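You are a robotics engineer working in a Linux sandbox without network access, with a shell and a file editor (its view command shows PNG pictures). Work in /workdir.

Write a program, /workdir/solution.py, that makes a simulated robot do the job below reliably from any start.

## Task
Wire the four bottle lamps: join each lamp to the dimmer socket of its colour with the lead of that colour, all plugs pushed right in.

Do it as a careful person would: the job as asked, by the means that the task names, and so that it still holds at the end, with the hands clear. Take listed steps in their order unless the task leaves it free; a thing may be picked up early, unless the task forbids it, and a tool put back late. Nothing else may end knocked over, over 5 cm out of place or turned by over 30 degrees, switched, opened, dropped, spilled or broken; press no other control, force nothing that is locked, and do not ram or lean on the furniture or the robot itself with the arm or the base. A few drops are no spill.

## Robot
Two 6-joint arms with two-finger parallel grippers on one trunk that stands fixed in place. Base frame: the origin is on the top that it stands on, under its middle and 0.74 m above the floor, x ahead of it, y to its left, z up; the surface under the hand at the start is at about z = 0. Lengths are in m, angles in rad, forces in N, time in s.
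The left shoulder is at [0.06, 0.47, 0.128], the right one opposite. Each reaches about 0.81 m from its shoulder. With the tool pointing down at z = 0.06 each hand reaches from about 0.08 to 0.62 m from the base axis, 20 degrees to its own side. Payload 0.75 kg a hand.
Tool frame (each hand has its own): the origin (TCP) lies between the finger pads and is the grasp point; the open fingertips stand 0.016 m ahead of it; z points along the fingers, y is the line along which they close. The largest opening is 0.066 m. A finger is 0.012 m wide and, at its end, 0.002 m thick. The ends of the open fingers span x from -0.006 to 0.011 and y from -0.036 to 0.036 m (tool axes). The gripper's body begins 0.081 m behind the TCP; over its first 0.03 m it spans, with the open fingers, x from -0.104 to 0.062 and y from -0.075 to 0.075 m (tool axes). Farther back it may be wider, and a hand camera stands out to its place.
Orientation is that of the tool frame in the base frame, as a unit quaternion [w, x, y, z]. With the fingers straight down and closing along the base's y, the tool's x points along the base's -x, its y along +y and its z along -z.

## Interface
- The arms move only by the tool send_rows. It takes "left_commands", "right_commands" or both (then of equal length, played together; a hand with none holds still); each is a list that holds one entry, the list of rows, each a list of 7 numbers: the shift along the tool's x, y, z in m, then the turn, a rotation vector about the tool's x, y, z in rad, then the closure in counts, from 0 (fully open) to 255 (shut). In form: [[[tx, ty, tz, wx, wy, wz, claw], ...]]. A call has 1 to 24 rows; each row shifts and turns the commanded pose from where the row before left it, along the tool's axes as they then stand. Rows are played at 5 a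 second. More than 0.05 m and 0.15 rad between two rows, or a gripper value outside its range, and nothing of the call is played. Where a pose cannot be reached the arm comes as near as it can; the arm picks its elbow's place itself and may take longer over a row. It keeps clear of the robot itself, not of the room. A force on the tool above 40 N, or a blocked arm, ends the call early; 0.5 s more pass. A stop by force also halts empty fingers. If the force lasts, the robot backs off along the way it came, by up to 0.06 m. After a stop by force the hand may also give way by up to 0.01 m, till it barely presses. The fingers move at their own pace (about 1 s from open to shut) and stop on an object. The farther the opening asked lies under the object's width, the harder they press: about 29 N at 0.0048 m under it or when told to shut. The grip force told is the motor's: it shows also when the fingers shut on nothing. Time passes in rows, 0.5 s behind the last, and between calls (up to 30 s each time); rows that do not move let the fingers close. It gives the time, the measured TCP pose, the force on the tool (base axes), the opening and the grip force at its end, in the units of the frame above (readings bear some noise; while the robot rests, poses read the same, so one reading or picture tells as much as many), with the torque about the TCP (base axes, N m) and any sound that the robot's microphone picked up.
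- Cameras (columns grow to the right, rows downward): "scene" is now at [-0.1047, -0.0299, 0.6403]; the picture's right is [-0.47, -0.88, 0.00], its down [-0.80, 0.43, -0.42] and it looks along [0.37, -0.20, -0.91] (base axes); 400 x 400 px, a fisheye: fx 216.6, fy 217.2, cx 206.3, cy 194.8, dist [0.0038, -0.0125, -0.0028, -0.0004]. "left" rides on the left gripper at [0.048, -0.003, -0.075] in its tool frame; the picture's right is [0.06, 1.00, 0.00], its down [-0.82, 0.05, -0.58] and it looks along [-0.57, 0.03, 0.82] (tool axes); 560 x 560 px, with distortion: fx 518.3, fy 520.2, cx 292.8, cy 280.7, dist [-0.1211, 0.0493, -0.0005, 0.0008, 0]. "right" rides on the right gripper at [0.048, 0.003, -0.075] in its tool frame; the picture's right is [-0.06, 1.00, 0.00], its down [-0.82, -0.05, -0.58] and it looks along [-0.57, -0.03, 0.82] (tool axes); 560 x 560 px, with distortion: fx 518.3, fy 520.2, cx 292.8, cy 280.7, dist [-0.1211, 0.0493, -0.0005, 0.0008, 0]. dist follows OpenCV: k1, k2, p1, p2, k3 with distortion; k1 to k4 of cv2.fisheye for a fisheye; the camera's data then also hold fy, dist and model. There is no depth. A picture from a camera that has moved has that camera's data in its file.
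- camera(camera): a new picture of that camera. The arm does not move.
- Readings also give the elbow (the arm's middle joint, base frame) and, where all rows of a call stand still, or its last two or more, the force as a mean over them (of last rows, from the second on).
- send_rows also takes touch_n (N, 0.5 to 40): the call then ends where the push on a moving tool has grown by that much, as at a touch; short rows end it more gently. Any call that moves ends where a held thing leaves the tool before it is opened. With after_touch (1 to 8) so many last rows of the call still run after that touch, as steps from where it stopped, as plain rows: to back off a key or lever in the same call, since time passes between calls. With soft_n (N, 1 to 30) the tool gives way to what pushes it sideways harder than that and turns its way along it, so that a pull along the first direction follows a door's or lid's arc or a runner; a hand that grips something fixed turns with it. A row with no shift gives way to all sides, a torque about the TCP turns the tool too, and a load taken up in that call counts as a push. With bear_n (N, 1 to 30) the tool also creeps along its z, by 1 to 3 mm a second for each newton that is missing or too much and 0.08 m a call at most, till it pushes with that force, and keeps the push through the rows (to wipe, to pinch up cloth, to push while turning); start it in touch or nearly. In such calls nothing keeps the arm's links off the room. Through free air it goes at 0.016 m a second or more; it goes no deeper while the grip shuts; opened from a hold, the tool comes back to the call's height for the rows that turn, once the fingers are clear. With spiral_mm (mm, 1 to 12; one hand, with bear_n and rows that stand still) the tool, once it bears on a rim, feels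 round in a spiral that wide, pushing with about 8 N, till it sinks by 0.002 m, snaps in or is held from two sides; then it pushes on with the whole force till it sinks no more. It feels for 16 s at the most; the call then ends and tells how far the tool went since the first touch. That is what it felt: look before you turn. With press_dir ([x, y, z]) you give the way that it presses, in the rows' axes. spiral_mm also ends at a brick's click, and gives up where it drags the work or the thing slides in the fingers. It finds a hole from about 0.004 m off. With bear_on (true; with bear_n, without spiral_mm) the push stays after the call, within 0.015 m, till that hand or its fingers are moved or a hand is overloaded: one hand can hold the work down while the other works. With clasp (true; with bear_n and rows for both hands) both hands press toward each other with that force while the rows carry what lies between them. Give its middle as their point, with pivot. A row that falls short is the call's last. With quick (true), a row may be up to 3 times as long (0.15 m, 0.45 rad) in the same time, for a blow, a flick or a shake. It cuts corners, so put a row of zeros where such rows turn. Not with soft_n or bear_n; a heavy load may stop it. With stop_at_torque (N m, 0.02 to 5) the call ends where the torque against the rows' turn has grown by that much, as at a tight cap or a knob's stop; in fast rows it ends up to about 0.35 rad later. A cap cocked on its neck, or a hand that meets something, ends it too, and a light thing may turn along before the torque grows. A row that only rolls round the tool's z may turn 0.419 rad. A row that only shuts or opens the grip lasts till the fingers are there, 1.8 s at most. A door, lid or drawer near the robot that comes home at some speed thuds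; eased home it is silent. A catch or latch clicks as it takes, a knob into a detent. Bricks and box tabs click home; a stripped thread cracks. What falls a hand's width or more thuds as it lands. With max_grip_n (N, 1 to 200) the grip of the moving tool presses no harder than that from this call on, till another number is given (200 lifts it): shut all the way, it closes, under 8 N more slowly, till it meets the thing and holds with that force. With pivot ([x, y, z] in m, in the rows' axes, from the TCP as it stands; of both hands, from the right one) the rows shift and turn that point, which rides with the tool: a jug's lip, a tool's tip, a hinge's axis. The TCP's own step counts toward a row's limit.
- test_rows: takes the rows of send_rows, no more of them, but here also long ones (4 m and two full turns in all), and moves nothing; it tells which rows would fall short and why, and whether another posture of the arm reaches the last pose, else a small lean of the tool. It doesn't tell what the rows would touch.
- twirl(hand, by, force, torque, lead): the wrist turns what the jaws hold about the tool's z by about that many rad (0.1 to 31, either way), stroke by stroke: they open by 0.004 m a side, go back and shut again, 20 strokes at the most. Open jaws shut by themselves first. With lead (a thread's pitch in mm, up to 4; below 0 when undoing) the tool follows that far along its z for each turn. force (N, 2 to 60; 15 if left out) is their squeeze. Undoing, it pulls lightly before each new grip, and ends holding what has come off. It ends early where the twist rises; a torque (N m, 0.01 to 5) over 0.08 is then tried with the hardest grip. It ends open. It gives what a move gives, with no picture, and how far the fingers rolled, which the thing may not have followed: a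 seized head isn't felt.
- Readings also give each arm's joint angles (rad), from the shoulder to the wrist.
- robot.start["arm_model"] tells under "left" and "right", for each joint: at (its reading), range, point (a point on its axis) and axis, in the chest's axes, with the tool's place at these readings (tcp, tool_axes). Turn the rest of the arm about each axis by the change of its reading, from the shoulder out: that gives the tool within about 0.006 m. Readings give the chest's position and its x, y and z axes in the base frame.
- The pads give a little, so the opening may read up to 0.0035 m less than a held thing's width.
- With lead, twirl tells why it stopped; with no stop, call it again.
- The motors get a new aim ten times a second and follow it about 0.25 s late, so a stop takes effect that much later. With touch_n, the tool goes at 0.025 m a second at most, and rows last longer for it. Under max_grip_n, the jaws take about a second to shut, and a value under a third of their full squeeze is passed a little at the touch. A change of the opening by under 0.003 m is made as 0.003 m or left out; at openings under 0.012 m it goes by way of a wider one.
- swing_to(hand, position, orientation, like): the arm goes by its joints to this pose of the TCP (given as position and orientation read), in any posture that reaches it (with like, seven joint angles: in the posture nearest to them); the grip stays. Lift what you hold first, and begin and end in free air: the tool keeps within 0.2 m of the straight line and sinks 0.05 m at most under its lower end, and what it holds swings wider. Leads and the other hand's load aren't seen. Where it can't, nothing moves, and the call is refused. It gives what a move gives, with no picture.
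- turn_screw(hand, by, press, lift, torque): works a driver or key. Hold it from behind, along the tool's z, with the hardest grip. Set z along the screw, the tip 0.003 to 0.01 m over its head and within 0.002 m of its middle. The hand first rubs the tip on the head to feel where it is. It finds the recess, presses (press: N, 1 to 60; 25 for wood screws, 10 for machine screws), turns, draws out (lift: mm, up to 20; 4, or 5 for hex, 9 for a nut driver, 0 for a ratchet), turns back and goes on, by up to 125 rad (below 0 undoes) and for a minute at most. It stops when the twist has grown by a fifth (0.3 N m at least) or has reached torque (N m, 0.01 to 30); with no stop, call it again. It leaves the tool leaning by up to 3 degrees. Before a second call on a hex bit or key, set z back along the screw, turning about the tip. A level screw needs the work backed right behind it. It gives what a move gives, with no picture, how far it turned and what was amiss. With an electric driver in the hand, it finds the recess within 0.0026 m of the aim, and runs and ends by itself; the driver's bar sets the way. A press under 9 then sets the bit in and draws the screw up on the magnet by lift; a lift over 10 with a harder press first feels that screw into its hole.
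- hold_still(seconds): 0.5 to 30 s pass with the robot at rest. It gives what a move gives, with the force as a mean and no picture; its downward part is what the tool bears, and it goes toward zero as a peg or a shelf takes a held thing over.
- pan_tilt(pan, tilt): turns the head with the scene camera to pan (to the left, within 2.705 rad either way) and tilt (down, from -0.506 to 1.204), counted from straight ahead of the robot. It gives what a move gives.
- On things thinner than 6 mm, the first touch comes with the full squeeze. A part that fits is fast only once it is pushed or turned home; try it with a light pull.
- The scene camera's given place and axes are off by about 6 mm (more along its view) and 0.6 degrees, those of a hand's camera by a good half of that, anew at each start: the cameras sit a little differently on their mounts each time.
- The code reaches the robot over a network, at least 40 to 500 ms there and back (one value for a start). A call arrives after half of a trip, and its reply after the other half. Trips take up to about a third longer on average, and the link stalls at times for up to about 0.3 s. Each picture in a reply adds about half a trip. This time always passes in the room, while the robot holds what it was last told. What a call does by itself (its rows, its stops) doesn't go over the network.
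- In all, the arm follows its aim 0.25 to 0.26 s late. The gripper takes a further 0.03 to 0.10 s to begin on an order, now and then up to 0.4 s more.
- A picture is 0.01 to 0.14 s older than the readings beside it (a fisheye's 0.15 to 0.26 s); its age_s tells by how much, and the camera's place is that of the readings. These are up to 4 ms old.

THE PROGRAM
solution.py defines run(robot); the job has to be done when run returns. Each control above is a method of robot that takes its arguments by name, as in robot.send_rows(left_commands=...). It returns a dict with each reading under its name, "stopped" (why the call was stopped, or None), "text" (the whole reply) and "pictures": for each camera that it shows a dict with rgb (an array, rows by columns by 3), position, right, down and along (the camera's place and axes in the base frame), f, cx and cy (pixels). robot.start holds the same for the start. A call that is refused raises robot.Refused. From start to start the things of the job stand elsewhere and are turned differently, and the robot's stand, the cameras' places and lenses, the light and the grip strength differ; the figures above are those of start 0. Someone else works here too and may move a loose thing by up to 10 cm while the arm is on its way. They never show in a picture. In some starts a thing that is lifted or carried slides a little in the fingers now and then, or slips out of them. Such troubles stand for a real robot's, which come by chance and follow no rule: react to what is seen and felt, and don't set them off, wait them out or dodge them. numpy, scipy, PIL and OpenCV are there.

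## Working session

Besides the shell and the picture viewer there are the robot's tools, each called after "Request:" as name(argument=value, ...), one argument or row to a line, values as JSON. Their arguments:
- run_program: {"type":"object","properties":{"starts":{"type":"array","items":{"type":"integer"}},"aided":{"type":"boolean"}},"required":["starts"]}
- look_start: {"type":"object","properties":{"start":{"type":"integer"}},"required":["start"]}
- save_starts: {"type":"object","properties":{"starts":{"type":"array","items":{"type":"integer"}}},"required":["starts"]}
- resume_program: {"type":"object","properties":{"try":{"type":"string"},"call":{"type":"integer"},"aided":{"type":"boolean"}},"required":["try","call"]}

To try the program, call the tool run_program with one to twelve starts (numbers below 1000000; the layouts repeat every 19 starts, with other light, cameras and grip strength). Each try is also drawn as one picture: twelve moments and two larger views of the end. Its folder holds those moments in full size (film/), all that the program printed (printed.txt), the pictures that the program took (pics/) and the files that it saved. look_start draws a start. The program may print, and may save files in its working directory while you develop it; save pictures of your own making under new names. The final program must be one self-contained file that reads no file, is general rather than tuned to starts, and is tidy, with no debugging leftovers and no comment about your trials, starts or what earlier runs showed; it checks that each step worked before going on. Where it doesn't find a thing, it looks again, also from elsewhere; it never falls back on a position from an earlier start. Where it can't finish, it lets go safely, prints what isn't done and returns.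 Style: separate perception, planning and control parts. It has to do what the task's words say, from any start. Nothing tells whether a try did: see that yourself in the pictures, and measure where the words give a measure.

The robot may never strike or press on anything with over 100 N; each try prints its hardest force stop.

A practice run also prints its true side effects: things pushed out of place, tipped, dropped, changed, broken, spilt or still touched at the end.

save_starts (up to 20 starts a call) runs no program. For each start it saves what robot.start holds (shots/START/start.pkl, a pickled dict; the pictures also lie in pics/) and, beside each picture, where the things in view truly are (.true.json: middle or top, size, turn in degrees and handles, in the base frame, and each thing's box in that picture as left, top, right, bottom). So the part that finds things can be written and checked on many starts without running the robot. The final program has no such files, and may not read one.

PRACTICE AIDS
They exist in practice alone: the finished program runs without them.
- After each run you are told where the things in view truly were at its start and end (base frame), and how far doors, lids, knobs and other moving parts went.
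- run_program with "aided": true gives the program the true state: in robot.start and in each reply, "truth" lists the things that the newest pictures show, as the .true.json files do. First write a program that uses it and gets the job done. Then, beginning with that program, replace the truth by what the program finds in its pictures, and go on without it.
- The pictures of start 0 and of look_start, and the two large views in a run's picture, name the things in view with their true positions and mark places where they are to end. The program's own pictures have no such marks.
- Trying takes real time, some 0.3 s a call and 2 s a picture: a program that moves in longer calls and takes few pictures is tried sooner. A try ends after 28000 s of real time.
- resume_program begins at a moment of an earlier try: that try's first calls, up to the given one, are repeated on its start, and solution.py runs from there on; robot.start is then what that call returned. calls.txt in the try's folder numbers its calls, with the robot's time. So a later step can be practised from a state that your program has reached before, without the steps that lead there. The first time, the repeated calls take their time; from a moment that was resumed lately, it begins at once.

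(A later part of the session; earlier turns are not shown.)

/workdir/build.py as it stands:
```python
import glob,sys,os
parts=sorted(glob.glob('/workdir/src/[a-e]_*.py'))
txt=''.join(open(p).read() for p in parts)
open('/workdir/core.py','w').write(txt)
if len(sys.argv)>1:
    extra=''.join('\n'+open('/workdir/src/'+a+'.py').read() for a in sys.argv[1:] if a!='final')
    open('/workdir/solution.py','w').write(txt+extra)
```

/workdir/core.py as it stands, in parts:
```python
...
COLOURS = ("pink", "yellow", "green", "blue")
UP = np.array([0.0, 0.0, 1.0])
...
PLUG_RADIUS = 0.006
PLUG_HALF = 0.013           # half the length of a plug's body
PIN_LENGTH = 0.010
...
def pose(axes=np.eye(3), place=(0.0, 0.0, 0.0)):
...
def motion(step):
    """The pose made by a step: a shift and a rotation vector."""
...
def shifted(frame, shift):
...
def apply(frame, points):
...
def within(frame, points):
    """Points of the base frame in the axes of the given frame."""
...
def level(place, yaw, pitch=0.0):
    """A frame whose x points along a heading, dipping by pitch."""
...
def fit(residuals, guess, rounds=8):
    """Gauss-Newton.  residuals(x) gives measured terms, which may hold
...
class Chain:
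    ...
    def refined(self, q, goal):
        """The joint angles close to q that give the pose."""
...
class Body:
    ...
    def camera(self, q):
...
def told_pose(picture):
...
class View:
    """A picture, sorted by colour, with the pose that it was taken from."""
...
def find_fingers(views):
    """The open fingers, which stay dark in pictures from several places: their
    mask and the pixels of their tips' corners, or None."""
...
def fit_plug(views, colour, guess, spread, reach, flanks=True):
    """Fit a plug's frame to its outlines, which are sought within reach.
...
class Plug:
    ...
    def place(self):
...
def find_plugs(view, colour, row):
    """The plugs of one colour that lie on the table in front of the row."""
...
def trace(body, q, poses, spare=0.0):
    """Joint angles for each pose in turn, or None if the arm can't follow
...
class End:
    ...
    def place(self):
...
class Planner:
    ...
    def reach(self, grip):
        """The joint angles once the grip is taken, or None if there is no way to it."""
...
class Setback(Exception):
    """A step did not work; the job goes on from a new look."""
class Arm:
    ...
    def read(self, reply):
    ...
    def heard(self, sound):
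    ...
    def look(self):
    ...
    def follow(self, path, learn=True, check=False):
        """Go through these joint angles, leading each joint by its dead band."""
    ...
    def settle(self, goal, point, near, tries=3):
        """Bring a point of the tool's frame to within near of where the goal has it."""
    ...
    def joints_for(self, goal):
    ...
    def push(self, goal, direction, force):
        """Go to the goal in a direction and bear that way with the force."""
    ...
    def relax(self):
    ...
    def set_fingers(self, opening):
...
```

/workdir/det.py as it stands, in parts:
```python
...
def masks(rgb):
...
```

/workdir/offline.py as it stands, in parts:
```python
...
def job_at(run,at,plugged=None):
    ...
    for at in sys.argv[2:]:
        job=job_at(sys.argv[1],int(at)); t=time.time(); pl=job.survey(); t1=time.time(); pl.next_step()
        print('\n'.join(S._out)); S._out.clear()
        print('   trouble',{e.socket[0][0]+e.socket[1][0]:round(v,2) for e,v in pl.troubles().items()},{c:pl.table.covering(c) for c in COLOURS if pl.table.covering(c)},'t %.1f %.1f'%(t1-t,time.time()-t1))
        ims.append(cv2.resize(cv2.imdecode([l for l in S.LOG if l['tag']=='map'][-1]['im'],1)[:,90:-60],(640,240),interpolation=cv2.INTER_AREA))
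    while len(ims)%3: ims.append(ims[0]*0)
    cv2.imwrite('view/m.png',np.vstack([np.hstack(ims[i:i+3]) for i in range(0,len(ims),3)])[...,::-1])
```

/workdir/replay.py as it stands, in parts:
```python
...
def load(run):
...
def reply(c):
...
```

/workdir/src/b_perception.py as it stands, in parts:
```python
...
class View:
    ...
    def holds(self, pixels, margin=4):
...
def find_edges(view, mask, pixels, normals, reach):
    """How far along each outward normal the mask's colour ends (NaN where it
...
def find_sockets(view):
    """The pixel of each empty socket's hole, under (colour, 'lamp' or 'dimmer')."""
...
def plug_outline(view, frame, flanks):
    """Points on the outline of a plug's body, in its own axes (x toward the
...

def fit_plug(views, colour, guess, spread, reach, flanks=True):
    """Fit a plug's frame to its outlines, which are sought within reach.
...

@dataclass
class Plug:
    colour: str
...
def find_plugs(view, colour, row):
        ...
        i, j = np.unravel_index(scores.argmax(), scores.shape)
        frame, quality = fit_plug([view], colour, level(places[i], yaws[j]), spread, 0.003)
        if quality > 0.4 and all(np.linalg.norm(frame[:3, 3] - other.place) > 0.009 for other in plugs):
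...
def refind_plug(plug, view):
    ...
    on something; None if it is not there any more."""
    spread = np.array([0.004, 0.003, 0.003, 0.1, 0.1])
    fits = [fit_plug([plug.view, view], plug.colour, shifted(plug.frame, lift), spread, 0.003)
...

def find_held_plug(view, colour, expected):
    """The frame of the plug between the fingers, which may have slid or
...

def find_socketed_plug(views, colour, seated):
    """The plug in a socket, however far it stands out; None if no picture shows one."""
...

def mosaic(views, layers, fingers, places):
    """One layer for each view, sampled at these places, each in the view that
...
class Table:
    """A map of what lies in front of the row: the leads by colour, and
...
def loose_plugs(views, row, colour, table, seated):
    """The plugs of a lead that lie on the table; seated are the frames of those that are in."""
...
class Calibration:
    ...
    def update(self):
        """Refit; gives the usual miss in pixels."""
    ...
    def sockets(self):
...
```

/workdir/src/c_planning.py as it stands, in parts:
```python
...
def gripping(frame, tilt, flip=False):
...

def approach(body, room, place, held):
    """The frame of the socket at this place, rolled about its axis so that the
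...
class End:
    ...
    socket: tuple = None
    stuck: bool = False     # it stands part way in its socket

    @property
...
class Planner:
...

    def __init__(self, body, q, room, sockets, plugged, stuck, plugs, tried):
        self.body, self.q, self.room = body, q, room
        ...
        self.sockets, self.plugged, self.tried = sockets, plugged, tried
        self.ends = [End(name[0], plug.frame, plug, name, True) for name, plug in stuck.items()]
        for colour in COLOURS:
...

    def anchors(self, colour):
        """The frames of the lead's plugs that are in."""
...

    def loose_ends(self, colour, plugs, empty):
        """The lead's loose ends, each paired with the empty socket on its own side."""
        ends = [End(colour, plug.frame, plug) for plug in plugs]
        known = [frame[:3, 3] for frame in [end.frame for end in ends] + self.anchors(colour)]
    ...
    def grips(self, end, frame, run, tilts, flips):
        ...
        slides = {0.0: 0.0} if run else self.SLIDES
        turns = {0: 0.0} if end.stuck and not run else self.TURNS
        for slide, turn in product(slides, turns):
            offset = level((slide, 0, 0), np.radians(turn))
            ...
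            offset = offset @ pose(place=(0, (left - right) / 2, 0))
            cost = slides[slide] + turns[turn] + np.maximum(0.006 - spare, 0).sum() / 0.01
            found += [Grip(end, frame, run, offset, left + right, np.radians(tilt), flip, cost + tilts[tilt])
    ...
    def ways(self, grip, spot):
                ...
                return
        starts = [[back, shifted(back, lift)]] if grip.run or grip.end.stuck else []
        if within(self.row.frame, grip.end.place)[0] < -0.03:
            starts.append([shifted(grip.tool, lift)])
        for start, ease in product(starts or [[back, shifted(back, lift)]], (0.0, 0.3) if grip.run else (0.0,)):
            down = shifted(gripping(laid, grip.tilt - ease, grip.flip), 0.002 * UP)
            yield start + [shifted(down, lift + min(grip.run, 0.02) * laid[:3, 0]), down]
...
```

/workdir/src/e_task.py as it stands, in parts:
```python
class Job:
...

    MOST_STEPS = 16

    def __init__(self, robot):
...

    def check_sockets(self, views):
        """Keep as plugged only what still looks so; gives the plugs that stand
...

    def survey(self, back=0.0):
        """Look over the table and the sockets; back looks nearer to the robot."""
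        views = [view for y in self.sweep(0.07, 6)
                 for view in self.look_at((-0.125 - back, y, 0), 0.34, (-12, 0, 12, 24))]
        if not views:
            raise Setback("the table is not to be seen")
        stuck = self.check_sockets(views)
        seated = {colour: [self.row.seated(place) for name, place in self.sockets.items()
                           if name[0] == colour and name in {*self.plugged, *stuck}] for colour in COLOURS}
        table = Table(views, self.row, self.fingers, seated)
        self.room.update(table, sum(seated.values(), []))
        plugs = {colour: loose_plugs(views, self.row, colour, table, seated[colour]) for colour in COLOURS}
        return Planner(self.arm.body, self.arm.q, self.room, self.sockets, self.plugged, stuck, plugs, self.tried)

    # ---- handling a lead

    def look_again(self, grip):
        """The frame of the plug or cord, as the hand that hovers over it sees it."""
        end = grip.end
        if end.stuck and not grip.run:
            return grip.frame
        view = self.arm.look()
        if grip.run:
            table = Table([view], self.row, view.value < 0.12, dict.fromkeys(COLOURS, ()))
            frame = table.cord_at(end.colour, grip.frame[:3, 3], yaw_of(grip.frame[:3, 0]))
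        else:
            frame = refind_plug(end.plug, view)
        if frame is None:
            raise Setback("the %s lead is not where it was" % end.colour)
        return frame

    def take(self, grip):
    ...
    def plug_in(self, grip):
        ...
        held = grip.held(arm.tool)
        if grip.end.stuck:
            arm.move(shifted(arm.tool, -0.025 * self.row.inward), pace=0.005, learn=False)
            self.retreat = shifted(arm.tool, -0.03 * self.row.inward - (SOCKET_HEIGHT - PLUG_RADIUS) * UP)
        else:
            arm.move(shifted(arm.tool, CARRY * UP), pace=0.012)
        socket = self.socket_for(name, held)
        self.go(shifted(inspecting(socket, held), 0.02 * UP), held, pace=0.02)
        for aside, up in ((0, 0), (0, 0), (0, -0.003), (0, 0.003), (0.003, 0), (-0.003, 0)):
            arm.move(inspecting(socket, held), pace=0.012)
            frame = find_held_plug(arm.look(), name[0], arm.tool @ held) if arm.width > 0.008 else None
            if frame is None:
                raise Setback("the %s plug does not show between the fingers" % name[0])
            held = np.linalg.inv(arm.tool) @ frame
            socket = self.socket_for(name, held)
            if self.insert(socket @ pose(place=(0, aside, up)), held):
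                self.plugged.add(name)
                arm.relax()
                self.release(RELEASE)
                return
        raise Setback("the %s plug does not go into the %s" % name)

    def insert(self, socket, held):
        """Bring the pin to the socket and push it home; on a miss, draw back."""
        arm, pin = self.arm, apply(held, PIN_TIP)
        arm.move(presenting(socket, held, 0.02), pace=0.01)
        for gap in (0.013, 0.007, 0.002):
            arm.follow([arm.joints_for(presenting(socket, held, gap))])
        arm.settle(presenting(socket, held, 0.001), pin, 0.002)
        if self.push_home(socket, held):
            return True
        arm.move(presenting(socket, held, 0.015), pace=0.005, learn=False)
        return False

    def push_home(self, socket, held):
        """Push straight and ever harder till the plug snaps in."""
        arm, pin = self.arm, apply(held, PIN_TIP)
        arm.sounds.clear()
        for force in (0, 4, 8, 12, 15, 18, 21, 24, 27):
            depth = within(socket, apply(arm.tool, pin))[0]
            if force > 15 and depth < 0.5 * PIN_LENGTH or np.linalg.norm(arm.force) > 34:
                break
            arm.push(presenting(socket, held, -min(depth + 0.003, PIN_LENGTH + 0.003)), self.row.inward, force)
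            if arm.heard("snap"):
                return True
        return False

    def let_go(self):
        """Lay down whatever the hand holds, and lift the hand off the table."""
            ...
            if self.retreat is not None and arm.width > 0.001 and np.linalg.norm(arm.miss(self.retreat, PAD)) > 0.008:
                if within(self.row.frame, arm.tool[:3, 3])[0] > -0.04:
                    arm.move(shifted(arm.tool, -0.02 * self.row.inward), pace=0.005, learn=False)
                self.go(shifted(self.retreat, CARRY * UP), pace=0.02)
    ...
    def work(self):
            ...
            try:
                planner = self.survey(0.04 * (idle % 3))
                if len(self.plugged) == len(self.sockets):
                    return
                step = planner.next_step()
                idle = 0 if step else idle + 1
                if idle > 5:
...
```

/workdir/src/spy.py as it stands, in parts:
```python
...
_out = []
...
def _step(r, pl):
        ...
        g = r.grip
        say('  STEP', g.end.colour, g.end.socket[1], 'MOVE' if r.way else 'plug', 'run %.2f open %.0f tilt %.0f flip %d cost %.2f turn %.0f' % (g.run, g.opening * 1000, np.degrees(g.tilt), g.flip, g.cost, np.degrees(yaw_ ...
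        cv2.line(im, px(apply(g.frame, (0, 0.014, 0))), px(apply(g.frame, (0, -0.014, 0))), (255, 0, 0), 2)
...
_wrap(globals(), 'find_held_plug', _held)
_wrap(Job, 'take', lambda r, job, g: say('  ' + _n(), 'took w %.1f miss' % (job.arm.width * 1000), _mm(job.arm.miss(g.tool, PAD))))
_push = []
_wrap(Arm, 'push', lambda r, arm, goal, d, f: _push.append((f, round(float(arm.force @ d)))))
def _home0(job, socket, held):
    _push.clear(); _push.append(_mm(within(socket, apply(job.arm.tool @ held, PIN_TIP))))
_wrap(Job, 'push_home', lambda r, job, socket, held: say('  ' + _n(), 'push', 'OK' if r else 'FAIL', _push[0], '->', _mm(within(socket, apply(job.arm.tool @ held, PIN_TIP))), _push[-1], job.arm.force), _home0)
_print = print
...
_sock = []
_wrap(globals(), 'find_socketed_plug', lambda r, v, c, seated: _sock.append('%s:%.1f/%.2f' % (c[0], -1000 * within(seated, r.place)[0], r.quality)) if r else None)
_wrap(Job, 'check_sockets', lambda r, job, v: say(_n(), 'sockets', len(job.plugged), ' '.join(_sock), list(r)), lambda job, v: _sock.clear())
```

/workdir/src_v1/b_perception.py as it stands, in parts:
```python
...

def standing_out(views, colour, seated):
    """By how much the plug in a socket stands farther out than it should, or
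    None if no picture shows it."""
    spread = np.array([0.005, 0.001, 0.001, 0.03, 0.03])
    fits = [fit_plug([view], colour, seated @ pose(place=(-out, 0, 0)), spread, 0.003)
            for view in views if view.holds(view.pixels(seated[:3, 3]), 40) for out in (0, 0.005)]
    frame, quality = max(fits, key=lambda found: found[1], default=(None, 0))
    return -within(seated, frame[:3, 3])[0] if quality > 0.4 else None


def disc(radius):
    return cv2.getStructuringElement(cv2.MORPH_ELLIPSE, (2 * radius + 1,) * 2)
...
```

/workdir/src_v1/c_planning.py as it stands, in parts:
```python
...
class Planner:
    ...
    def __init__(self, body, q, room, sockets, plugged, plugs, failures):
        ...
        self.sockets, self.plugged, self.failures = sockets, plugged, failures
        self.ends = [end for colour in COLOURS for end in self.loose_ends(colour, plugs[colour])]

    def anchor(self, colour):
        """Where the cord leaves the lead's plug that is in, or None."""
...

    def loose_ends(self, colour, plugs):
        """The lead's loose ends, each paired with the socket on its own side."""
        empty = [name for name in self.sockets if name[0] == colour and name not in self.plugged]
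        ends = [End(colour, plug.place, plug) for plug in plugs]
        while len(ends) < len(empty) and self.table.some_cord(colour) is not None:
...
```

```bash
cd /workdir && cat > t_pics.py <<'EOF'
import replay,sys,cv2,numpy as np
from core import *
# t_pics.py run:call,call ... [-m]
ims=[]; ms=[]; mask='-m' in sys.argv
for arg in sys.argv[1:]:
    if arg[0]=='-': continue
    run,calls=arg.split(':'); D=replay.load(run)
    for i in map(int,calls.split(',')):
        while D['calls'][i-1][0]!='camera': i-=1
        p=replay.reply(D['calls'][i-1][2])['pictures']['right']; v=View(p,told_pose(p))
        im=p['rgb'].copy(); cv2.putText(im,run+' '+str(i),(5,20),0,0.6,(255,255,255),2); ims.append(im)
        m=np.zeros_like(im)
        for c,rgb in zip(COLOURS,((255,110,170),(240,210,40),(60,200,100),(70,150,255))): m[v.masks[c]]=rgb
        ms.append(m)
if mask: out=np.vstack([np.hstack(ims),np.hstack(ms)])
else:
    cols=min(len(ims),4 if len(ims)>6 or len(ims)==4 else 3)
    while len(ims)%cols: ims.append(ims[0]*0)
    out=np.vstack([np.hstack(ims[i:i+cols]) for i in range(0,len(ims),cols)])
if out.shape[1]>1700: out=cv2.resize(out,None,fx=1700/out.shape[1],fy=1700/out.shape[1],interpolation=cv2.INTER_AREA)
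cv2.imwrite('view/m.png',out[...,::-1])
EOF
python3 t_pics.py 010_start0:229,297,365,420 -m
```

```text
(no output)
```

View /workdir/view/m.png

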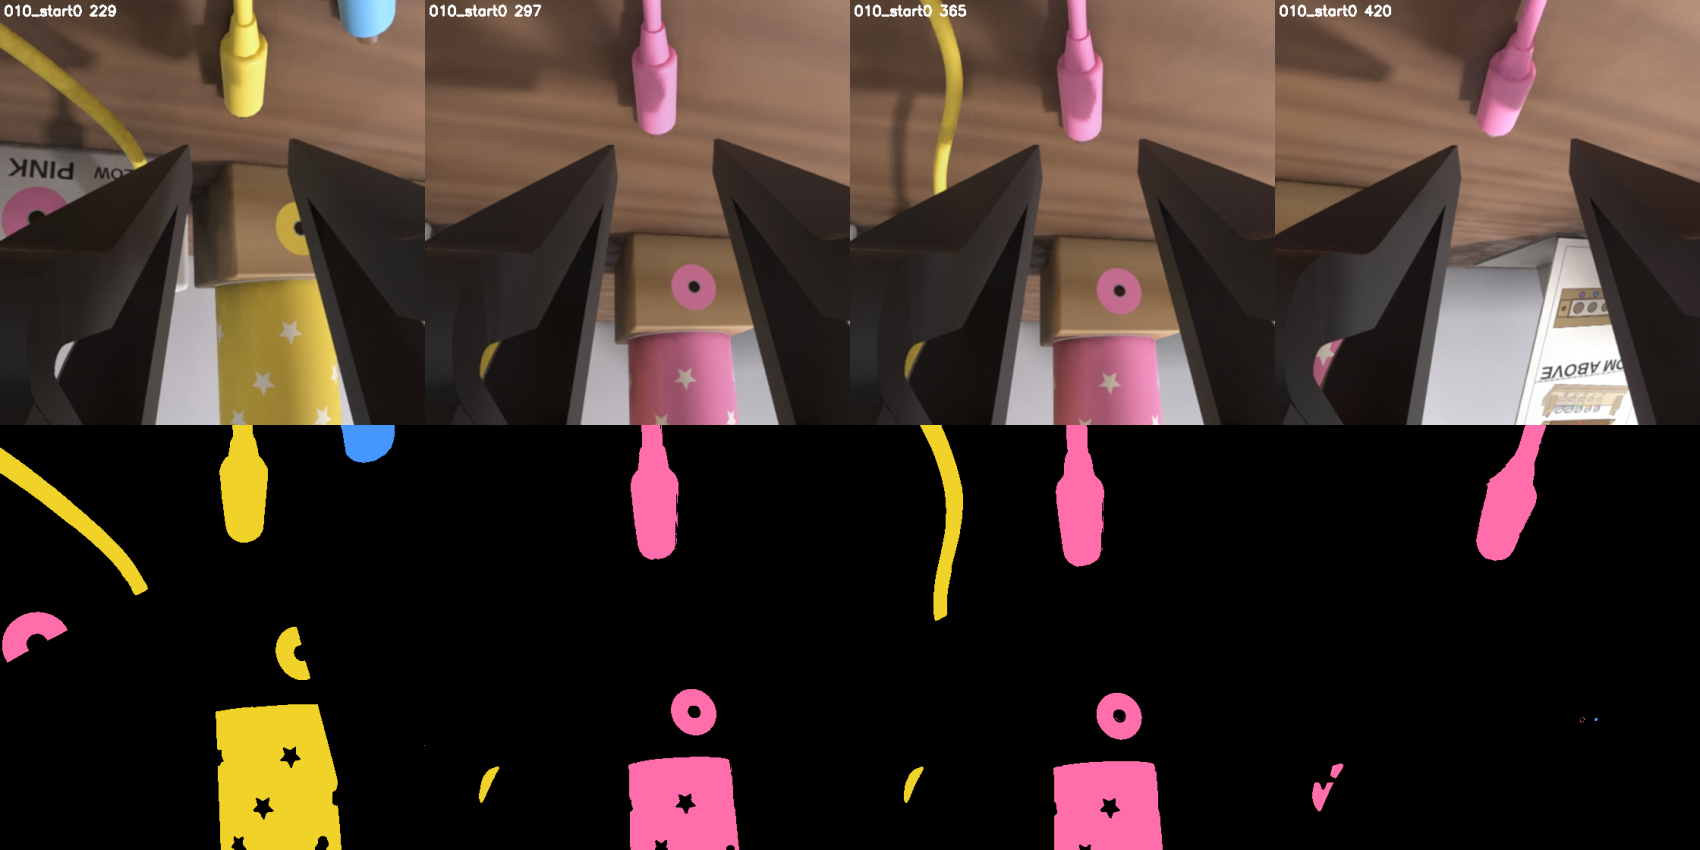

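View /workdir/runs/010_start1/film.png

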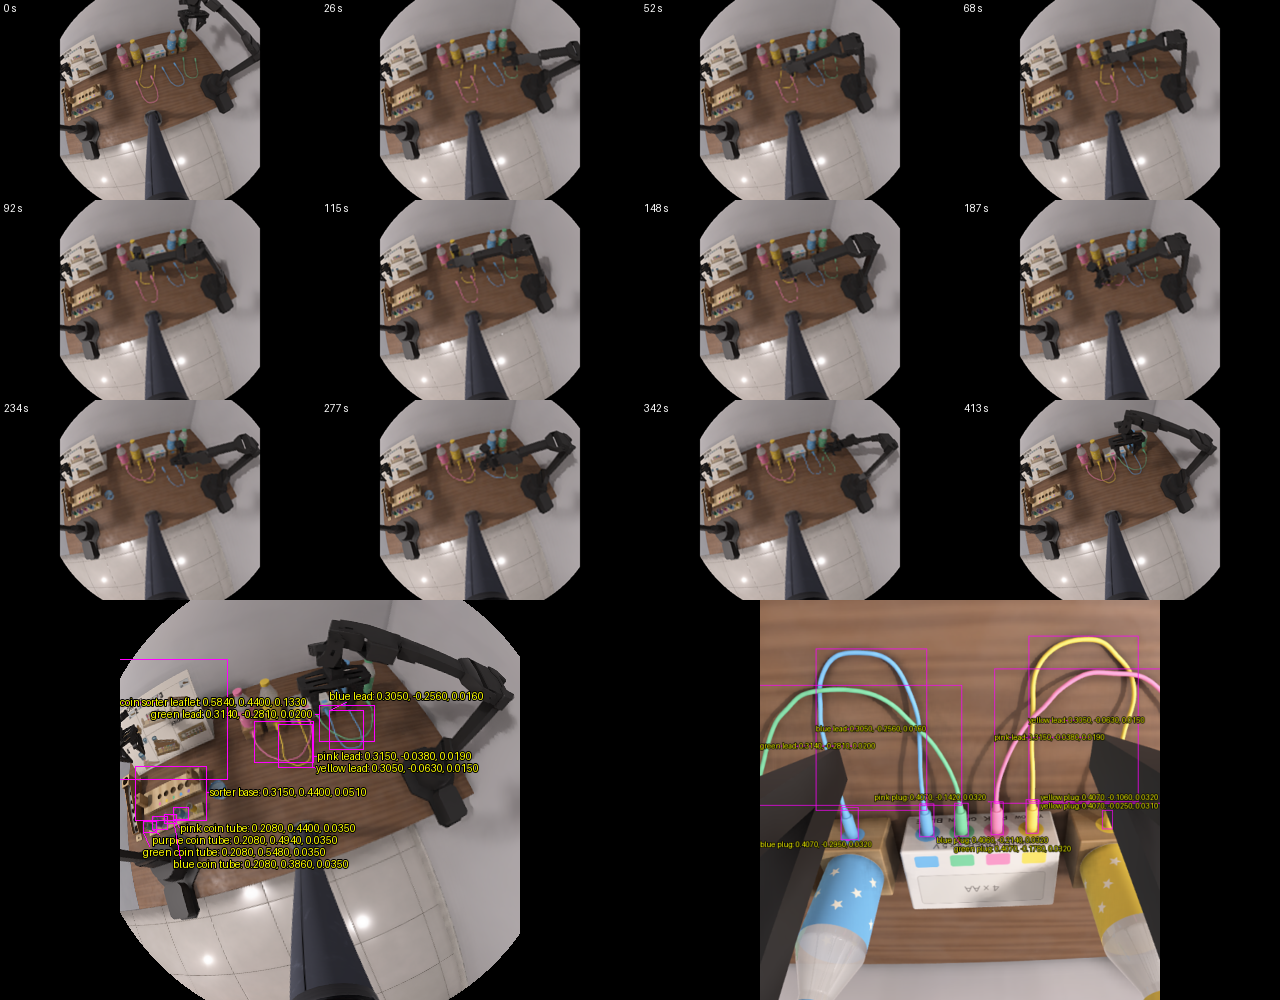

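```bash
cd /workdir && cat > t_refind.py <<'EOF'
import re,sys,pickle,os
from offline import *
import core
def cases(run):
    f=f'runs/{run}/refind.pkl'
    if os.path.exists(f): return pickle.load(open(f,'rb'))
    D=replay.load(run); out=[]
    for l in open(f'runs/{run}/trace.txt'):
        m=re.match(r'\[(\d+)\] ends',l)
        if m: at=int(m[1])
        m=re.match(r'  STEP (\w+) .*\[ *([-\d.]+) +([-\d.]+) *\]',l.split('->')[0])
        if m: col=m[1]; xy=np.array([float(m[2]),float(m[3])])/1000
        m=re.match(r'  \[(\d+)\] refind',l)
        if m:
            job=job_at(run,at,set()); n=int(m[1])
            pl=[p for v in job.views for p in find_plugs(v,col,job.row)]
            p=min(pl,key=lambda p:np.linalg.norm(p.place[:2]-xy))
            job.arm.read(D['calls'][n-2][2]); pic=replay.reply(D['calls'][n-1][2])['pictures']['right']
            q=job.arm.chain.refined(job.arm.q,told_pose(pic)@np.linalg.inv(job.arm.body.told_mount))
            out.append((n,col,p.frame,p.view.camera,pic,job.arm.body.camera(q),l.strip()))
    pickle.dump(out,open(f,'wb')); return out
for run in sys.argv[1:]:
    for n,col,frame,cam,pic,cam2,l in cases(run):
        v=View(pic,cam2); ray=cam[:3,3]-frame[:3,3]; ray/=ray[2]
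        fits=[fit_plug([v],col,shifted(frame,lift*ray),np.array([0.002,0.003,0.002,0.1,0.1]),0.004) for lift in (0,0.005,0.01)]
        print(l,'|',' | '.join('%s %.0f q%.2f'%(S._mm(within(frame,f[:3,3])),-np.degrees(np.arcsin(f[2,0])),q) for f,q in fits))
EOF
python3 t_refind.py 010_start0 010_start1 | cut -c1-170
```

```text
[51] refind [-0.6  0.4  0.9] dip 1 | [-0.3  0.5  0.7] 1 q0.87 | [-0.6  0.5  0.9] 1 q0.87 | [0.9 0.4 1. ] 6 q0.46
[94] refind [-1.   0.6  1.5] dip 1 | [-0.5  0.6  1.1] 1 q0.87 | [-0.9  0.6  1.3] 1 q0.87 | [-2.6  0.5  0.4] 17 q0.32
[138] refind [-0.6 -0.3  0.8] dip 1 | [-0.9 -0.3  1. ] 1 q0.85 | [-1.1 -0.3  1.1] 1 q0.85 | [ 0.9 -0.3  1.3] 7 q0.54
[181] refind [-0.1  0.1  0.3] dip 0 | [-0.5  0.1  0.6] 1 q0.85 | [-0.7  0.1  0.7] 1 q0.85 | [2.2 0.  1.5] 12 q0.43
[229] refind None | [-0.   0.9  0.9] 1 q0.85 | [-0.4  0.9  1.1] 1 q0.87 | [-0.6  0.9  1.2] 3 q0.63
[254] refind [-0.4  0.4  1.3] dip 3 | [0.9 0.4 0.2] 1 q0.85 | [0.5 0.4 0.5] 1 q0.84 | [-0.   0.2  2. ] 11 q0.37
[297] refind None | [-0.5 -1.   0.7] 1 q0.82 | [-0.8 -1.   1. ] 2 q0.82 | [-0.2 -1.   1.3] 6 q0.69
[322] refind [-0.5  0.2  0.9] dip 1 | [0.2 0.2 0.5] 0 q0.85 | [-0.1  0.2  0.7] 1 q0.85 | [-0.8  0.2  0.4] 5 q0.59
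[365] refind None | [-0.4 -1.2  0.7] 1 q0.82 | [-0.7 -1.2  1. ] 2 q0.84 | [ 0.3 -1.2  1.2] 7 q0.71
[390] refind [-0.2 -0.3  1.3] dip 3 | [ 0.5 -0.3  0.3] 1 q0.82 | [ 0.3 -0.3  0.7] 2 q0.82 | [ 0.  -0.3  1.1] 3 q0.81
[420] refind None | [-0.  -1.3  0.5] 0 q0.74 | [-0.4 -1.4  0.7] 1 q0.74 | [ 1.5 -1.4  0.9] 6 q0.53
[445] refind [-0.2 -0.2  0.4] dip 0 | [-0.7 -0.3  0.7] 1 q0.69 | [-1.  -0.4  0.9] 1 q0.74 | [ 1.  -0.4  1. ] 6 q0.56
[489] refind [0.3 0.7 0.5] dip 0 | [0.3 0.7 0.5] 1 q0.85 | [0.  0.7 0.7] 1 q0.84 | [4.8 0.7 0.9] 13 q0.41
[47] refind [-0.7 -0.7  0.8] dip 1 | [-0.5 -0.7  0.6] 1 q0.85 | [-0.8 -0.7  0.8] 1 q0.85 | [-1.5 -0.7  1. ] 4 q0.59
[88] refind [-0.6 -0.4  1. ] dip 1 | [-0.7 -0.4  0.9] 1 q0.68 | [-1.  -0.4  1.1] 1 q0.69 | [-1.7 -0.4  1.1] 8 q0.46
[133] refind [-0.3  0.6  1. ] dip 1 | [-0.4  0.6  1. ] 1 q0.84 | [-0.6  0.7  1.2] 2 q0.84 | [0.  0.7 1.3] 4 q0.50
[174] refind [-0.6  0.   0.8] dip -0 | [-1.3  0.   1.2] 1 q0.82 | [-1.6  0.   1.4] 1 q0.83 | [-1.8 -0.   1.3] 3 q0.41
[221] refind [-0.4  0.2  0.8] dip 1 | [-0.2  0.2  0.7] 0 q0.87 | [-0.4  0.2  0.8] 1 q0.87 | [0.3 0.2 0.9] 8 q0.41
[261] refind [-0.4  0.4  1. ] dip 1 | [0.1 0.4 0.6] 0 q0.87 | [-0.1  0.4  0.7] 1 q0.87 | [-0.8  0.4  0.7] 5 q0.63
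[301] refind [0.  0.2 0.3] dip -0 | [-0.4  0.2  0.8] 1 q0.84 | [-0.6  0.2  1. ] 1 q0.84 | [-0.3  0.2  1.3] 4 q0.74
[342] refind [-1.  -0.7  1. ] dip 1 | [-1.  -0.8  0.9] 1 q0.85 | [-1.3 -0.8  1.1] 1 q0.87 | [ 0.7 -0.7  1.6] 9 q0.50
```

```bash
cd /workdir && python3 - <<'EOF'
p='src/b_perception.py'; s=open(p).read()
a=s.index('    spread = np.array([0.004, 0.003, 0.003, 0.1, 0.1])'); b=s.index('def find_held_plug')
s=s[:a]+'''    sight = plug.view.camera[:3, 3] - plug.place
    spread = np.array([0.002, 0.003, 0.002, 0.1, 0.1])
    fits = [fit_plug(view, plug.colour, shifted(plug.frame, lift * sight / sight[2]), spread, 0.004)
            for lift in (0.0, 0.005, 0.01)]
    frame, quality = max(fits, key=lambda found: found[1])
    return frame if quality > 0.45 else None


'''+s[b:]
a=s.index('def fit_plug('); b=s.index('@dataclass\nclass Plug')
s=s[:a]+'''def fit_plug(view, colour, guess, spread, reach, flanks=True):
    """Fit a plug's frame to its outline, which is sought within reach.
    spread tells how far it may lie from the guess: shift along its x, y, z
    and turn about its y, z.  Gives the frame and the share of the outline
    that was seen where it should be."""
    def posed(x):
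        return guess @ motion(np.r_[x[:3], 0.0, x[3:]])

    def misses(x):
        return ((view.pixels(apply(posed(x), points)) - edges) * normals).sum(1)[seen] / 0.7

    x = np.zeros(5)
    scale = view.lens.focal[0] / np.linalg.norm(guess[:3, 3] - view.camera[:3, 3])
    for part in (1.0, 0.3, 0.0):
        points, normals = plug_outline(view, posed(x), flanks)
        if len(points) < 10:
            return guess, 0.0
        pixels = view.pixels(apply(posed(x), points))
        offsets = find_edges(view, view.masks[colour], pixels, normals, round(2 + part * reach * scale))
        edges, seen = pixels + offsets[:, None] * normals, np.isfinite(offsets)
        if seen.sum() < 8:
            return guess, 0.0
        x = fit(lambda x: (misses(x), x / spread), x, rounds=4)
    return posed(x), (np.abs(misses(x)) < 2).sum() / len(points)


'''+s[b:]
s=s.replace("fit_plug([view],","fit_plug(view,")
open(p,'w').write(s)
p='src/spy.py'; s=open(p).read()
s=s.replace("'took w %.1f miss' % (job.arm.width * 1000)","'took w %.1f f %.0f miss' % (job.arm.width * 1000, _spy[0].calls[-1][2]['right_grasp_force'])")
open(p,'w').write(s)
EOF
python3 build.py dev spy
cat > t_push.py <<'EOF'
import replay,sys,numpy as np
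D=replay.load(sys.argv[1]); a,b=int(sys.argv[2]),int(sys.argv[3])
for i in range(a,b+1):
    n,k,c=D['calls'][i-1]
    if n=='send_rows': print(i,len(k['right_commands'][0]),c['time_s'],np.round(np.array(c['right_position'])*1000,1),c['right_force'],c['right_gripper_width'],c['right_grasp_force'],c['stopped'],[l for l in c['text'].splitlines() if l.startswith('heard')])
    else: print(i,n)
EOF
python3 t_push.py 010_start0 193 206; python3 t_push.py 010_start1 188 200
```

```text
193 1 217.8 [ 378.7 -345.3   45. ] [-6.6, -2.2, 0.5] 0.0103 29.4 None []
194 1 218.8 [ 384.2 -345.4   45.6] [-6.7, -3.2, 1.5] 0.0103 29.4 None []
195 1 219.6 [ 389.6 -346.3   44.9] [-6.8, -3.1, 1.2] 0.0103 28.9 None []
196 1 220.4 [ 392.8 -345.2   44.1] [-8.0, -3.3, 1.8] 0.0103 29.5 None []
197 1 221.2 [ 395.8 -344.9   44.2] [-14.1, -4.7, 2.5] 0.0103 28.8 None []
198 1 222.1 [ 397.1 -344.9   42.9] [-25.6, -5.7, 3.8] 0.0103 29.5 None []
199 1 222.9 [ 398.  -344.9   42.8] [-28.0, -5.7, 2.9] 0.0103 29.1 None []
200 1 223.7 [ 399.6 -344.8   42.9] [-27.5, -4.7, 1.2] 0.0106 28.8 None []
201 1 224.6 [ 400.8 -344.5   43.1] [-31.4, -5.8, 0.7] 0.0106 29.6 None []
202 1 225.4 [ 403.4 -344.5   43.7] [-30.8, -6.8, 0.7] 0.0106 28.7 None []
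203 1 226.2 [ 408.4 -345.2   45.6] [-26.6, -3.8, -1.4] 0.0103 29.5 None ['heard: snap']
204 1 227.2 [ 408.4 -345.3   45.4] [1.6, 1.0, 0.4] 0.0103 28.7 None []
205 2 228.4 [ 409.4 -344.8   46.2] [-0.9, 0.4, 1.2] 0.0223 0.1 None []
206 test_rows
188 1 202.7 [382.9  67.9  51. ] [-5.9, -15.4, -0.8] 0.0106 31.0 None []
189 1 203.6 [390.   67.8  53.8] [-6.9, -19.1, 0.2] 0.0106 31.6 None []
190 1 204.4 [389.2  65.8  50.1] [1.6, 4.1, 2.8] 0.0106 30.3 None []
191 1 205.2 [389.2  67.6  48.2] [-7.1, -17.1, 0.1] 0.0106 30.6 None []
192 1 206.0 [392.   67.5  47.7] [-6.8, -18.5, -0.4] 0.0106 30.8 None []
193 1 206.8 [393.8  66.8  48. ] [-9.4, -12.7, 1.4] 0.0102 31.4 None []
194 1 207.6 [395.3  66.5  47.9] [-13.5, -19.1, 0.2] 0.0102 31.1 None []
195 1 208.4 [396.5  66.6  48.1] [-14.7, -7.3, 2.7] 0.0102 31.4 None []
196 1 209.2 [396.9  66.6  48.1] [-18.6, -14.2, 1.6] 0.0102 30.7 None []
197 1 210.0 [397.5  66.7  47.8] [-23.1, -20.1, 0.9] 0.0102 31.1 None []
198 1 210.8 [401.3  66.5  47.9] [-21.3, -9.2, 2.7] 0.0102 30.6 None ['heard: snap']
199 1 211.6 [401.4  66.4  48.2] [-0.3, -2.8, -0.2] 0.0102 31.4 None []
200 2 212.7 [401.5  66.3  48.4] [0.3, -4.2, -0.5] 0.0224 0.0 None []
```

```bash
cd /workdir && python3 - <<'EOF'
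p='src/c_planning.py'; s=open(p).read()
s=s.replace("    stuck: bool = False     # it stands part way in its socket\n","")
s=s.replace("sockets, plugged, stuck, plugs, tried):","sockets, plugged, plugs, tried):")
a=s.index("        self.ends = [End(name[0], plug.frame"); b=s.index("    def anchors(self")
s=s[:a]+"        self.ends = [end for colour in COLOURS for end in self.loose_ends(colour, plugs[colour])]\n\n"+s[b:]
s=s.replace('''    def loose_ends(self, colour, plugs, empty):
        """The lead's loose ends, each paired with the empty socket on its own side."""
''','''    def loose_ends(self, colour, plugs):
        """The lead's loose ends, each paired with the empty socket on its own side."""
        empty = [name for name in self.sockets if name[0] == colour and name not in self.plugged]
''')
s=s.replace('''        turns = {0: 0.0} if end.stuck and not run else self.TURNS
        for slide, turn in product(slides, turns):''','''        for slide, turn in product(slides, self.TURNS):''')
s=s.replace("slides[slide] + turns[turn]","slides[slide] + self.TURNS[turn]")
s=s.replace('''        starts = [[back, shifted(back, lift)]] if grip.run or grip.end.stuck else []
        if within(self.row.frame, grip.end.place)[0] < -0.03:
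            starts.append([shifted(grip.tool, lift)])
        for start, ease in product(starts or [[back, shifted(back, lift)]], (0.0, 0.3) if grip.run else (0.0,)):
''','''        drawn, lifted = [back, shifted(back, lift)], [shifted(grip.tool, lift)]
        if within(self.row.frame, grip.end.place)[0] > -0.03:
            starts = [drawn]
        else:
            starts = [drawn, lifted] if grip.run else [lifted]
        for start, ease in product(starts, (0.0, 0.3) if grip.run else (0.0,)):
''')
s=s.replace('''def approach(body, room''','''def held_from_behind():
    """The frame of a plug in the tool's when the fingertips bear on the back of its body."""
    plug = level(PLUG_RADIUS * UP, 0.0)
    return np.linalg.inv(gripping(shifted(plug, (-PLUG_HALF - 0.0065, 0, 0)), np.radians(40))) @ plug


def approach(body, room''')
open(p,'w').write(s)

p='src/b_perception.py'; s=open(p).read()
a=s.index('def find_socketed_plug('); b=s.index('def mosaic(')
s=s[:a]+'''def standing_out(views, colour, seated):
    """By how much the plug in a socket stands farther out than one that is
    right in; None if no picture shows a plug there."""
    spread = np.array([0.005, 0.001, 0.001, 0.03, 0.03])
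    fits = [fit_plug(view, colour, seated @ pose(place=(-out, 0, 0)), spread, 0.003)
            for view in views if view.holds(view.pixels(seated[:3, 3]), 40) for out in (0, 0.006)]
    frame, quality = max(fits, key=lambda found: found[1], default=(None, 0))
    return -within(seated, frame[:3, 3])[0] if quality > 0.33 else None


'''+s[b:]
open(p,'w').write(s)

p='src/e_task.py'; s=open(p).read()
a=s.index('    def check_sockets(self'); b=s.index('    # ---- handling a lead')
s=s[:a]+'''    def survey(self, back=0.0):
        """Pictures of the table and the sockets; back looks nearer to the robot."""
        views = [view for y in self.sweep(0.07, 6)
                 for view in self.look_at((-0.125 - back, y, 0), 0.34, (-12, 0, 12, 24))]
        if not views:
            raise Setback("the table is not to be seen")
        return views

    def check_sockets(self, views):
        """Keep as plugged only what still looks so.  Gives the sockets with a
        plug that is not known to be right in, and how far it stands out."""
        empty = {name for view in views for name in find_sockets(view)}
        proud = {}
        for name, place in self.sockets.items():
            out = standing_out(views, name[0], self.row.seated(place))
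            if name in empty if out is None else out > 0.0035:
                self.plugged.discard(name)
            if out is not None and name not in self.plugged:
                proud[name] = out
        return proud

    def plan(self, views):
        """Map the table, find the loose plugs and choose the next step."""
        seated = {colour: [self.row.seated(self.sockets[name]) for name in self.plugged if name[0] == colour]
                  for colour in COLOURS}
        table = Table(views, self.row, self.fingers, seated)
        self.room.update(table, sum(seated.values(), []))
        plugs = {colour: loose_plugs(views, self.row, colour, table, seated[colour]) for colour in COLOURS}
        return Planner(self.arm.body, self.arm.q, self.room, self.sockets, self.plugged, plugs, self.tried).next_step()

'''+s[b:]
s=s.replace('''        end = grip.end
        if end.stuck and not grip.run:
            return grip.frame
        view = self.arm.look()
''','''        end, view = grip.end, self.arm.look()
''')
a=s.index('        if grip.end.stuck:\n'); b=s.index('    def let_go(self):')
s=s[:a]+'''        arm.move(shifted(arm.tool, CARRY * UP), pace=0.012)
        socket = self.socket_for(name, held)
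        self.go(shifted(inspecting(socket, held), 0.02 * UP), held, pace=0.02)
        for aside, up in ((0, 0), (0, 0), (0, -0.003), (0, 0.003), (0.003, 0), (-0.003, 0)):
            arm.move(inspecting(socket, held), pace=0.012)
            frame = find_held_plug(arm.look(), name[0], arm.tool @ held) if arm.width > 0.008 else None
            if frame is None:
                raise Setback("the %s plug does not show between the fingers" % name[0])
            held = np.linalg.inv(arm.tool) @ frame
            socket = self.socket_for(name, held)
            if self.insert(name, socket @ pose(place=(0, aside, up)), held):
                arm.relax()
                self.release(RELEASE)
                return
        raise Setback("the %s plug does not go into the %s" % name)

    def insert(self, name, socket, held):
        """Bring the pin to the socket and push; if it does not enter, draw back."""
        arm, pin = self.arm, apply(held, PIN_TIP)
        arm.move(presenting(socket, held, 0.02), pace=0.01)
        for gap in (0.013, 0.007, 0.002):
            arm.follow([arm.joints_for(presenting(socket, held, gap))])
        arm.settle(presenting(socket, held, 0.001), pin, 0.002)
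        if self.push_home(name, socket, held):
            return True
        arm.move(presenting(socket, held, 0.015), pace=0.005, learn=False)
        return False

    def push_home(self, name, socket, held):
        """Push straight and ever harder till the plug snaps in or slides in the
        fingers; tells whether the pin has entered the socket."""
        arm, pin = self.arm, apply(held, PIN_TIP)
        arm.sounds.clear()
        for force in self.PUSHES:
            depth = within(socket, apply(arm.tool, pin))[0]
            if force > 15 and depth < 0.5 * PIN_LENGTH:
                return False
            if depth > PIN_LENGTH + 0.004 or np.linalg.norm(arm.force) > 35:
                break
            arm.push(presenting(socket, held, -min(depth + 0.003, PIN_LENGTH + 0.003)), self.row.inward, force)
            if arm.heard("snap"):
                self.plugged.add(name)
                return True
        return depth > 0.5 * PIN_LENGTH

    def press(self, name, out):
        """Push a plug that stands so far out of its socket home from behind.
        One that will not go is drawn out and laid down, to be put in anew."""
        arm, held = self.arm, held_from_behind()
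        socket = self.socket_for(name, held)
        tool = presenting(socket, held, out + 0.003 - PIN_LENGTH)
        arm.opening = RELEASE
        self.go(shifted(tool, 0.035 * socket[:3, 2]))
        arm.move(tool, pace=0.006)
        arm.settle(tool, PAD, 0.002)
        arm.set_fingers(0.0)
        if not 0.001 < arm.width < 0.0135:
            raise Setback("the %s plug is not in the %s" % name)
        self.push_home(name, socket, held)
        arm.relax()
        if out < 0.002:
            self.plugged.add(name)
        if name not in self.plugged:
            self.retreat = gripping(level((socket[:3, 3] - 0.09 * self.row.inward) * [1, 1, 0], self.row.yaw), 0.3)
            raise Setback("the %s plug will not go right into the %s" % name)
        self.release(RELEASE)

'''+s[b:]
s=s.replace('''                if within(self.row.frame, arm.tool[:3, 3])[0] > -0.04:
                    arm.move(shifted(arm.tool, -0.02 * self.row.inward), pace=0.005, learn=False)''','''                if within(self.row.frame, arm.tool[:3, 3])[0] > -0.06:
                    arm.move(shifted(arm.tool, -0.025 * self.row.inward), pace=0.005, learn=False)''')
s=s.replace('''                planner = self.survey(0.04 * (idle % 3))
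                if len(self.plugged) == len(self.sockets):
                    return
                step = planner.next_step()
''','''                views = self.survey(0.04 * (idle % 3))
                proud = self.check_sockets(views)
                if len(self.plugged) == len(self.sockets):
                    return
                if proud:
                    self.press(*proud.popitem())
                    continue
                step = self.plan(views)
''')
s=s.replace("    MOST_STEPS = 16\n","    MOST_STEPS = 18\n    PUSHES = (0, 4, 8, 12, 15, 18, 21, 24, 27)      # N\n")
open(p,'w').write(s)

p='src/spy.py'; s=open(p).read()
s=s.replace(", *(['STUCK'] if g.end.stuck else [])","")
a=s.index("_wrap(globals(), 'find_socketed_plug'"); b=s.index("_wrap(Job, 'check_sockets'")
s=s[:a]+"_wrap(globals(), 'standing_out', lambda r, v, c, seated: _sock.append('%s:%.1f' % (c[0], 1000 * r)) if r is not None else None)\n"+s[b:]
s=s.replace("def _home0(job, socket, held):","def _home0(job, name, socket, held):")
s=s.replace("lambda r, job, socket, held: say('  ' + _n(), 'push', 'OK' if r else 'FAIL', _push[0], '->', _mm(within(socket, apply(job.arm.tool @ held, PIN_TIP))), _push[-1], job.arm.force)","lambda r, job, name, socket, held: say('  ' + _n(), 'push', 'OK' if name in job.plugged else 'LEFT' if r else 'FAIL', 'roll %.0f' % np.degrees(np.arcsin(socket[2, 1])), _push[0], '->', _mm(within(socket, apply(job.arm.tool @ held, PIN_TIP))), ' '.join(_push[1:]))")
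s=s.replace("_wrap(Arm, 'push', lambda r, arm, goal, d, f: _push.append((f, round(float(arm.force @ d)))))","_wrap(Arm, 'push', lambda r, arm, goal, d, f: _push.append('%d/%d' % (-arm.force @ d, np.linalg.norm(arm.force))))")
s+="_wrap(Job, 'press', None, lambda job, name, out: say('  PRESS', name, '%.1f' % (out * 1000)))\n"
open(p,'w').write(s)
open('src/weak.py','w').write('''
_ins = Job.insert
def _weak(job, *a):
    job.PUSHES = (0, 4, 4)
    try: return _ins(job, *a) or False
    finally: del job.PUSHES
Job.insert = _weak
Job.MOST_STEPS = 9
''')
s=open('offline.py').read()
s=s.replace("t=time.time(); pl=job.survey(); t1=time.time(); pl.next_step()","t=time.time(); job.plan(job.views); t1=time.time()")
s=s[:s.index("        print('   trouble'")]+"        sys.stdout.write('t %.1f\\n'%(t1-t))\n"+s[s.index("        ims.append(cv2.resize(cv2.imdecode"):]
s=s.replace("print('\\n'.join(S._out)); S._out.clear()","sys.stdout.write('\\n'.join(S._out)+'\\n'); S._out.clear()")
open('offline.py','w').write(s)
EOF
python3 build.py dev spy weak && python3 offline.py 010_start0 47 386 | cut -c1-200
cat > tr.sh <<'EOF'
#!/bin/bash
# tr.sh N [pattern]: traces of run number N
for r in /workdir/runs/$1_*; do echo "== $(basename $r)"; grep -v '^  sockets' $r/trace.txt | grep -E "${2:-.}" | cut -c1-190; done
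EOF
chmod +x tr.sh
```

```text
[47] ends pd(300,-34,16) pl(275,59,16) yd(322,-270,15) yl(324,-147,21) gl(369,-426,3) gd(363,-331,3) bl(279,-227,-13) bd(302,-130,-11)
  STEP yellow dimmer plug run 0.00 open 26 tilt 40 flip 0 cost 0.00 turn 0 [-2.  0.] [ 322.4 -270. ]
t 3.3
[386] ends pd(300,-35,15) pl(275,59,16)
  STEP pink dimmer plug run 0.00 open 26 tilt 30 flip 0 cost 0.00 turn 0 [-2.  0.] [300.4 -35. ]
t 2.8
```

Request:
run_program(
  starts=[2],
  aided=true,
)

```text
start 2: the program ran to its end; ended at 781 s after 767 calls; force stops 0; side effects: none; picture: runs/011_start2/film.png
truly, at the start (base frame, m): pink lead middle [0.239, 0.023, 0.003]; yellow lead middle [0.228, -0.211, 0.004]; yellow plug middle [0.338, -0.183, 0.006], turned -101.0 degrees; yellow plug middle [0.321, -0.277, 0.006], turned -101.0 degrees; blue lead middle [0.233, -0.261, 0.003]; blue plug middle [0.339, -0.219, 0.006], turned -94.0 degrees; blue plug middle [0.333, -0.315, 0.006], turned -94.0 degrees; green lead middle [0.286, -0.512, 0.003]; green plug middle [0.374, -0.44, 0.006], turned -75.0 degrees; green plug middle [0.398, -0.533, 0.006], turned -75.0 degrees; sorter base middle [0.315, 0.39, 0.051], turned -90.0 degrees; coin sorter leaflet middle [0.584, 0.39, 0.133], turned -90.0 degrees; green coin tube middle [0.208, 0.498, 0.035], turned 90.0 degrees; purple coin tube middle [0.208, 0.444, 0.035], turned 90.0 degrees; pink coin tube middle [0.208, 0.39, 0.035], turned 90.0 degrees; tube holder middle [0.208, 0.39, 0.007], turned -90.0 degrees
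truly, at the end (base frame, m): pink lead middle [0.257, -0.083, 0.004]; pink plug middle [0.351, -0.186, 0.006], turned -114.0 degrees; yellow lead middle [0.251, -0.164, 0.004]; yellow plug middle [0.356, -0.163, 0.006], turned -121.0 degrees; yellow plug middle [0.323, -0.269, 0.006], turned -132.0 degrees; blue lead middle [0.237, -0.271, 0.003]; blue plug middle [0.344, -0.212, 0.006], turned -77.0 degrees; blue plug middle [0.334, -0.317, 0.006], turned -87.0 degrees; green lead middle [0.29, -0.408, 0.006]; sorter base middle [0.315, 0.39, 0.051], turned -90.0 degrees; coin sorter leaflet middle [0.584, 0.39, 0.133], turned -90.0 degrees; green coin tube middle [0.208, 0.498, 0.035], turned 90.0 degrees; purple coin tube middle [0.208, 0.444, 0.035], turned 90.0 degrees; pink coin tube middle [0.208, 0.39, 0.035], turned 90.0 degrees; tube holder middle [0.208, 0.39, 0.007], turned -90.0 degrees; blue coin tube middle [0.208, 0.336, 0.035], turned 90.0 degrees
setback: the pink plug does not go into the lamp
setback: the yellow plug sits too badly in the fingers for its lamp
setback: the pink plug will not go right into the dimmer
setback: the yellow plug does not go into the dimmer
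setback: the pink plug does not go into the lamp
setback: the blue plug does not go into the lamp
setback: the yellow plug does not go into the lamp
not done: the pink plug is not in its lamp socket
not done: the pink plug is not in its dimmer socket
not done: the yellow plug is not in its lamp socket
not done: the yellow plug is not in its dimmer socket
not done: the green plug is not in its lamp socket
not done: the green plug is not in its dimmer socket
not done: the blue plug is not in its lamp socket
not done: the blue plug is not in its dimmer socket
```

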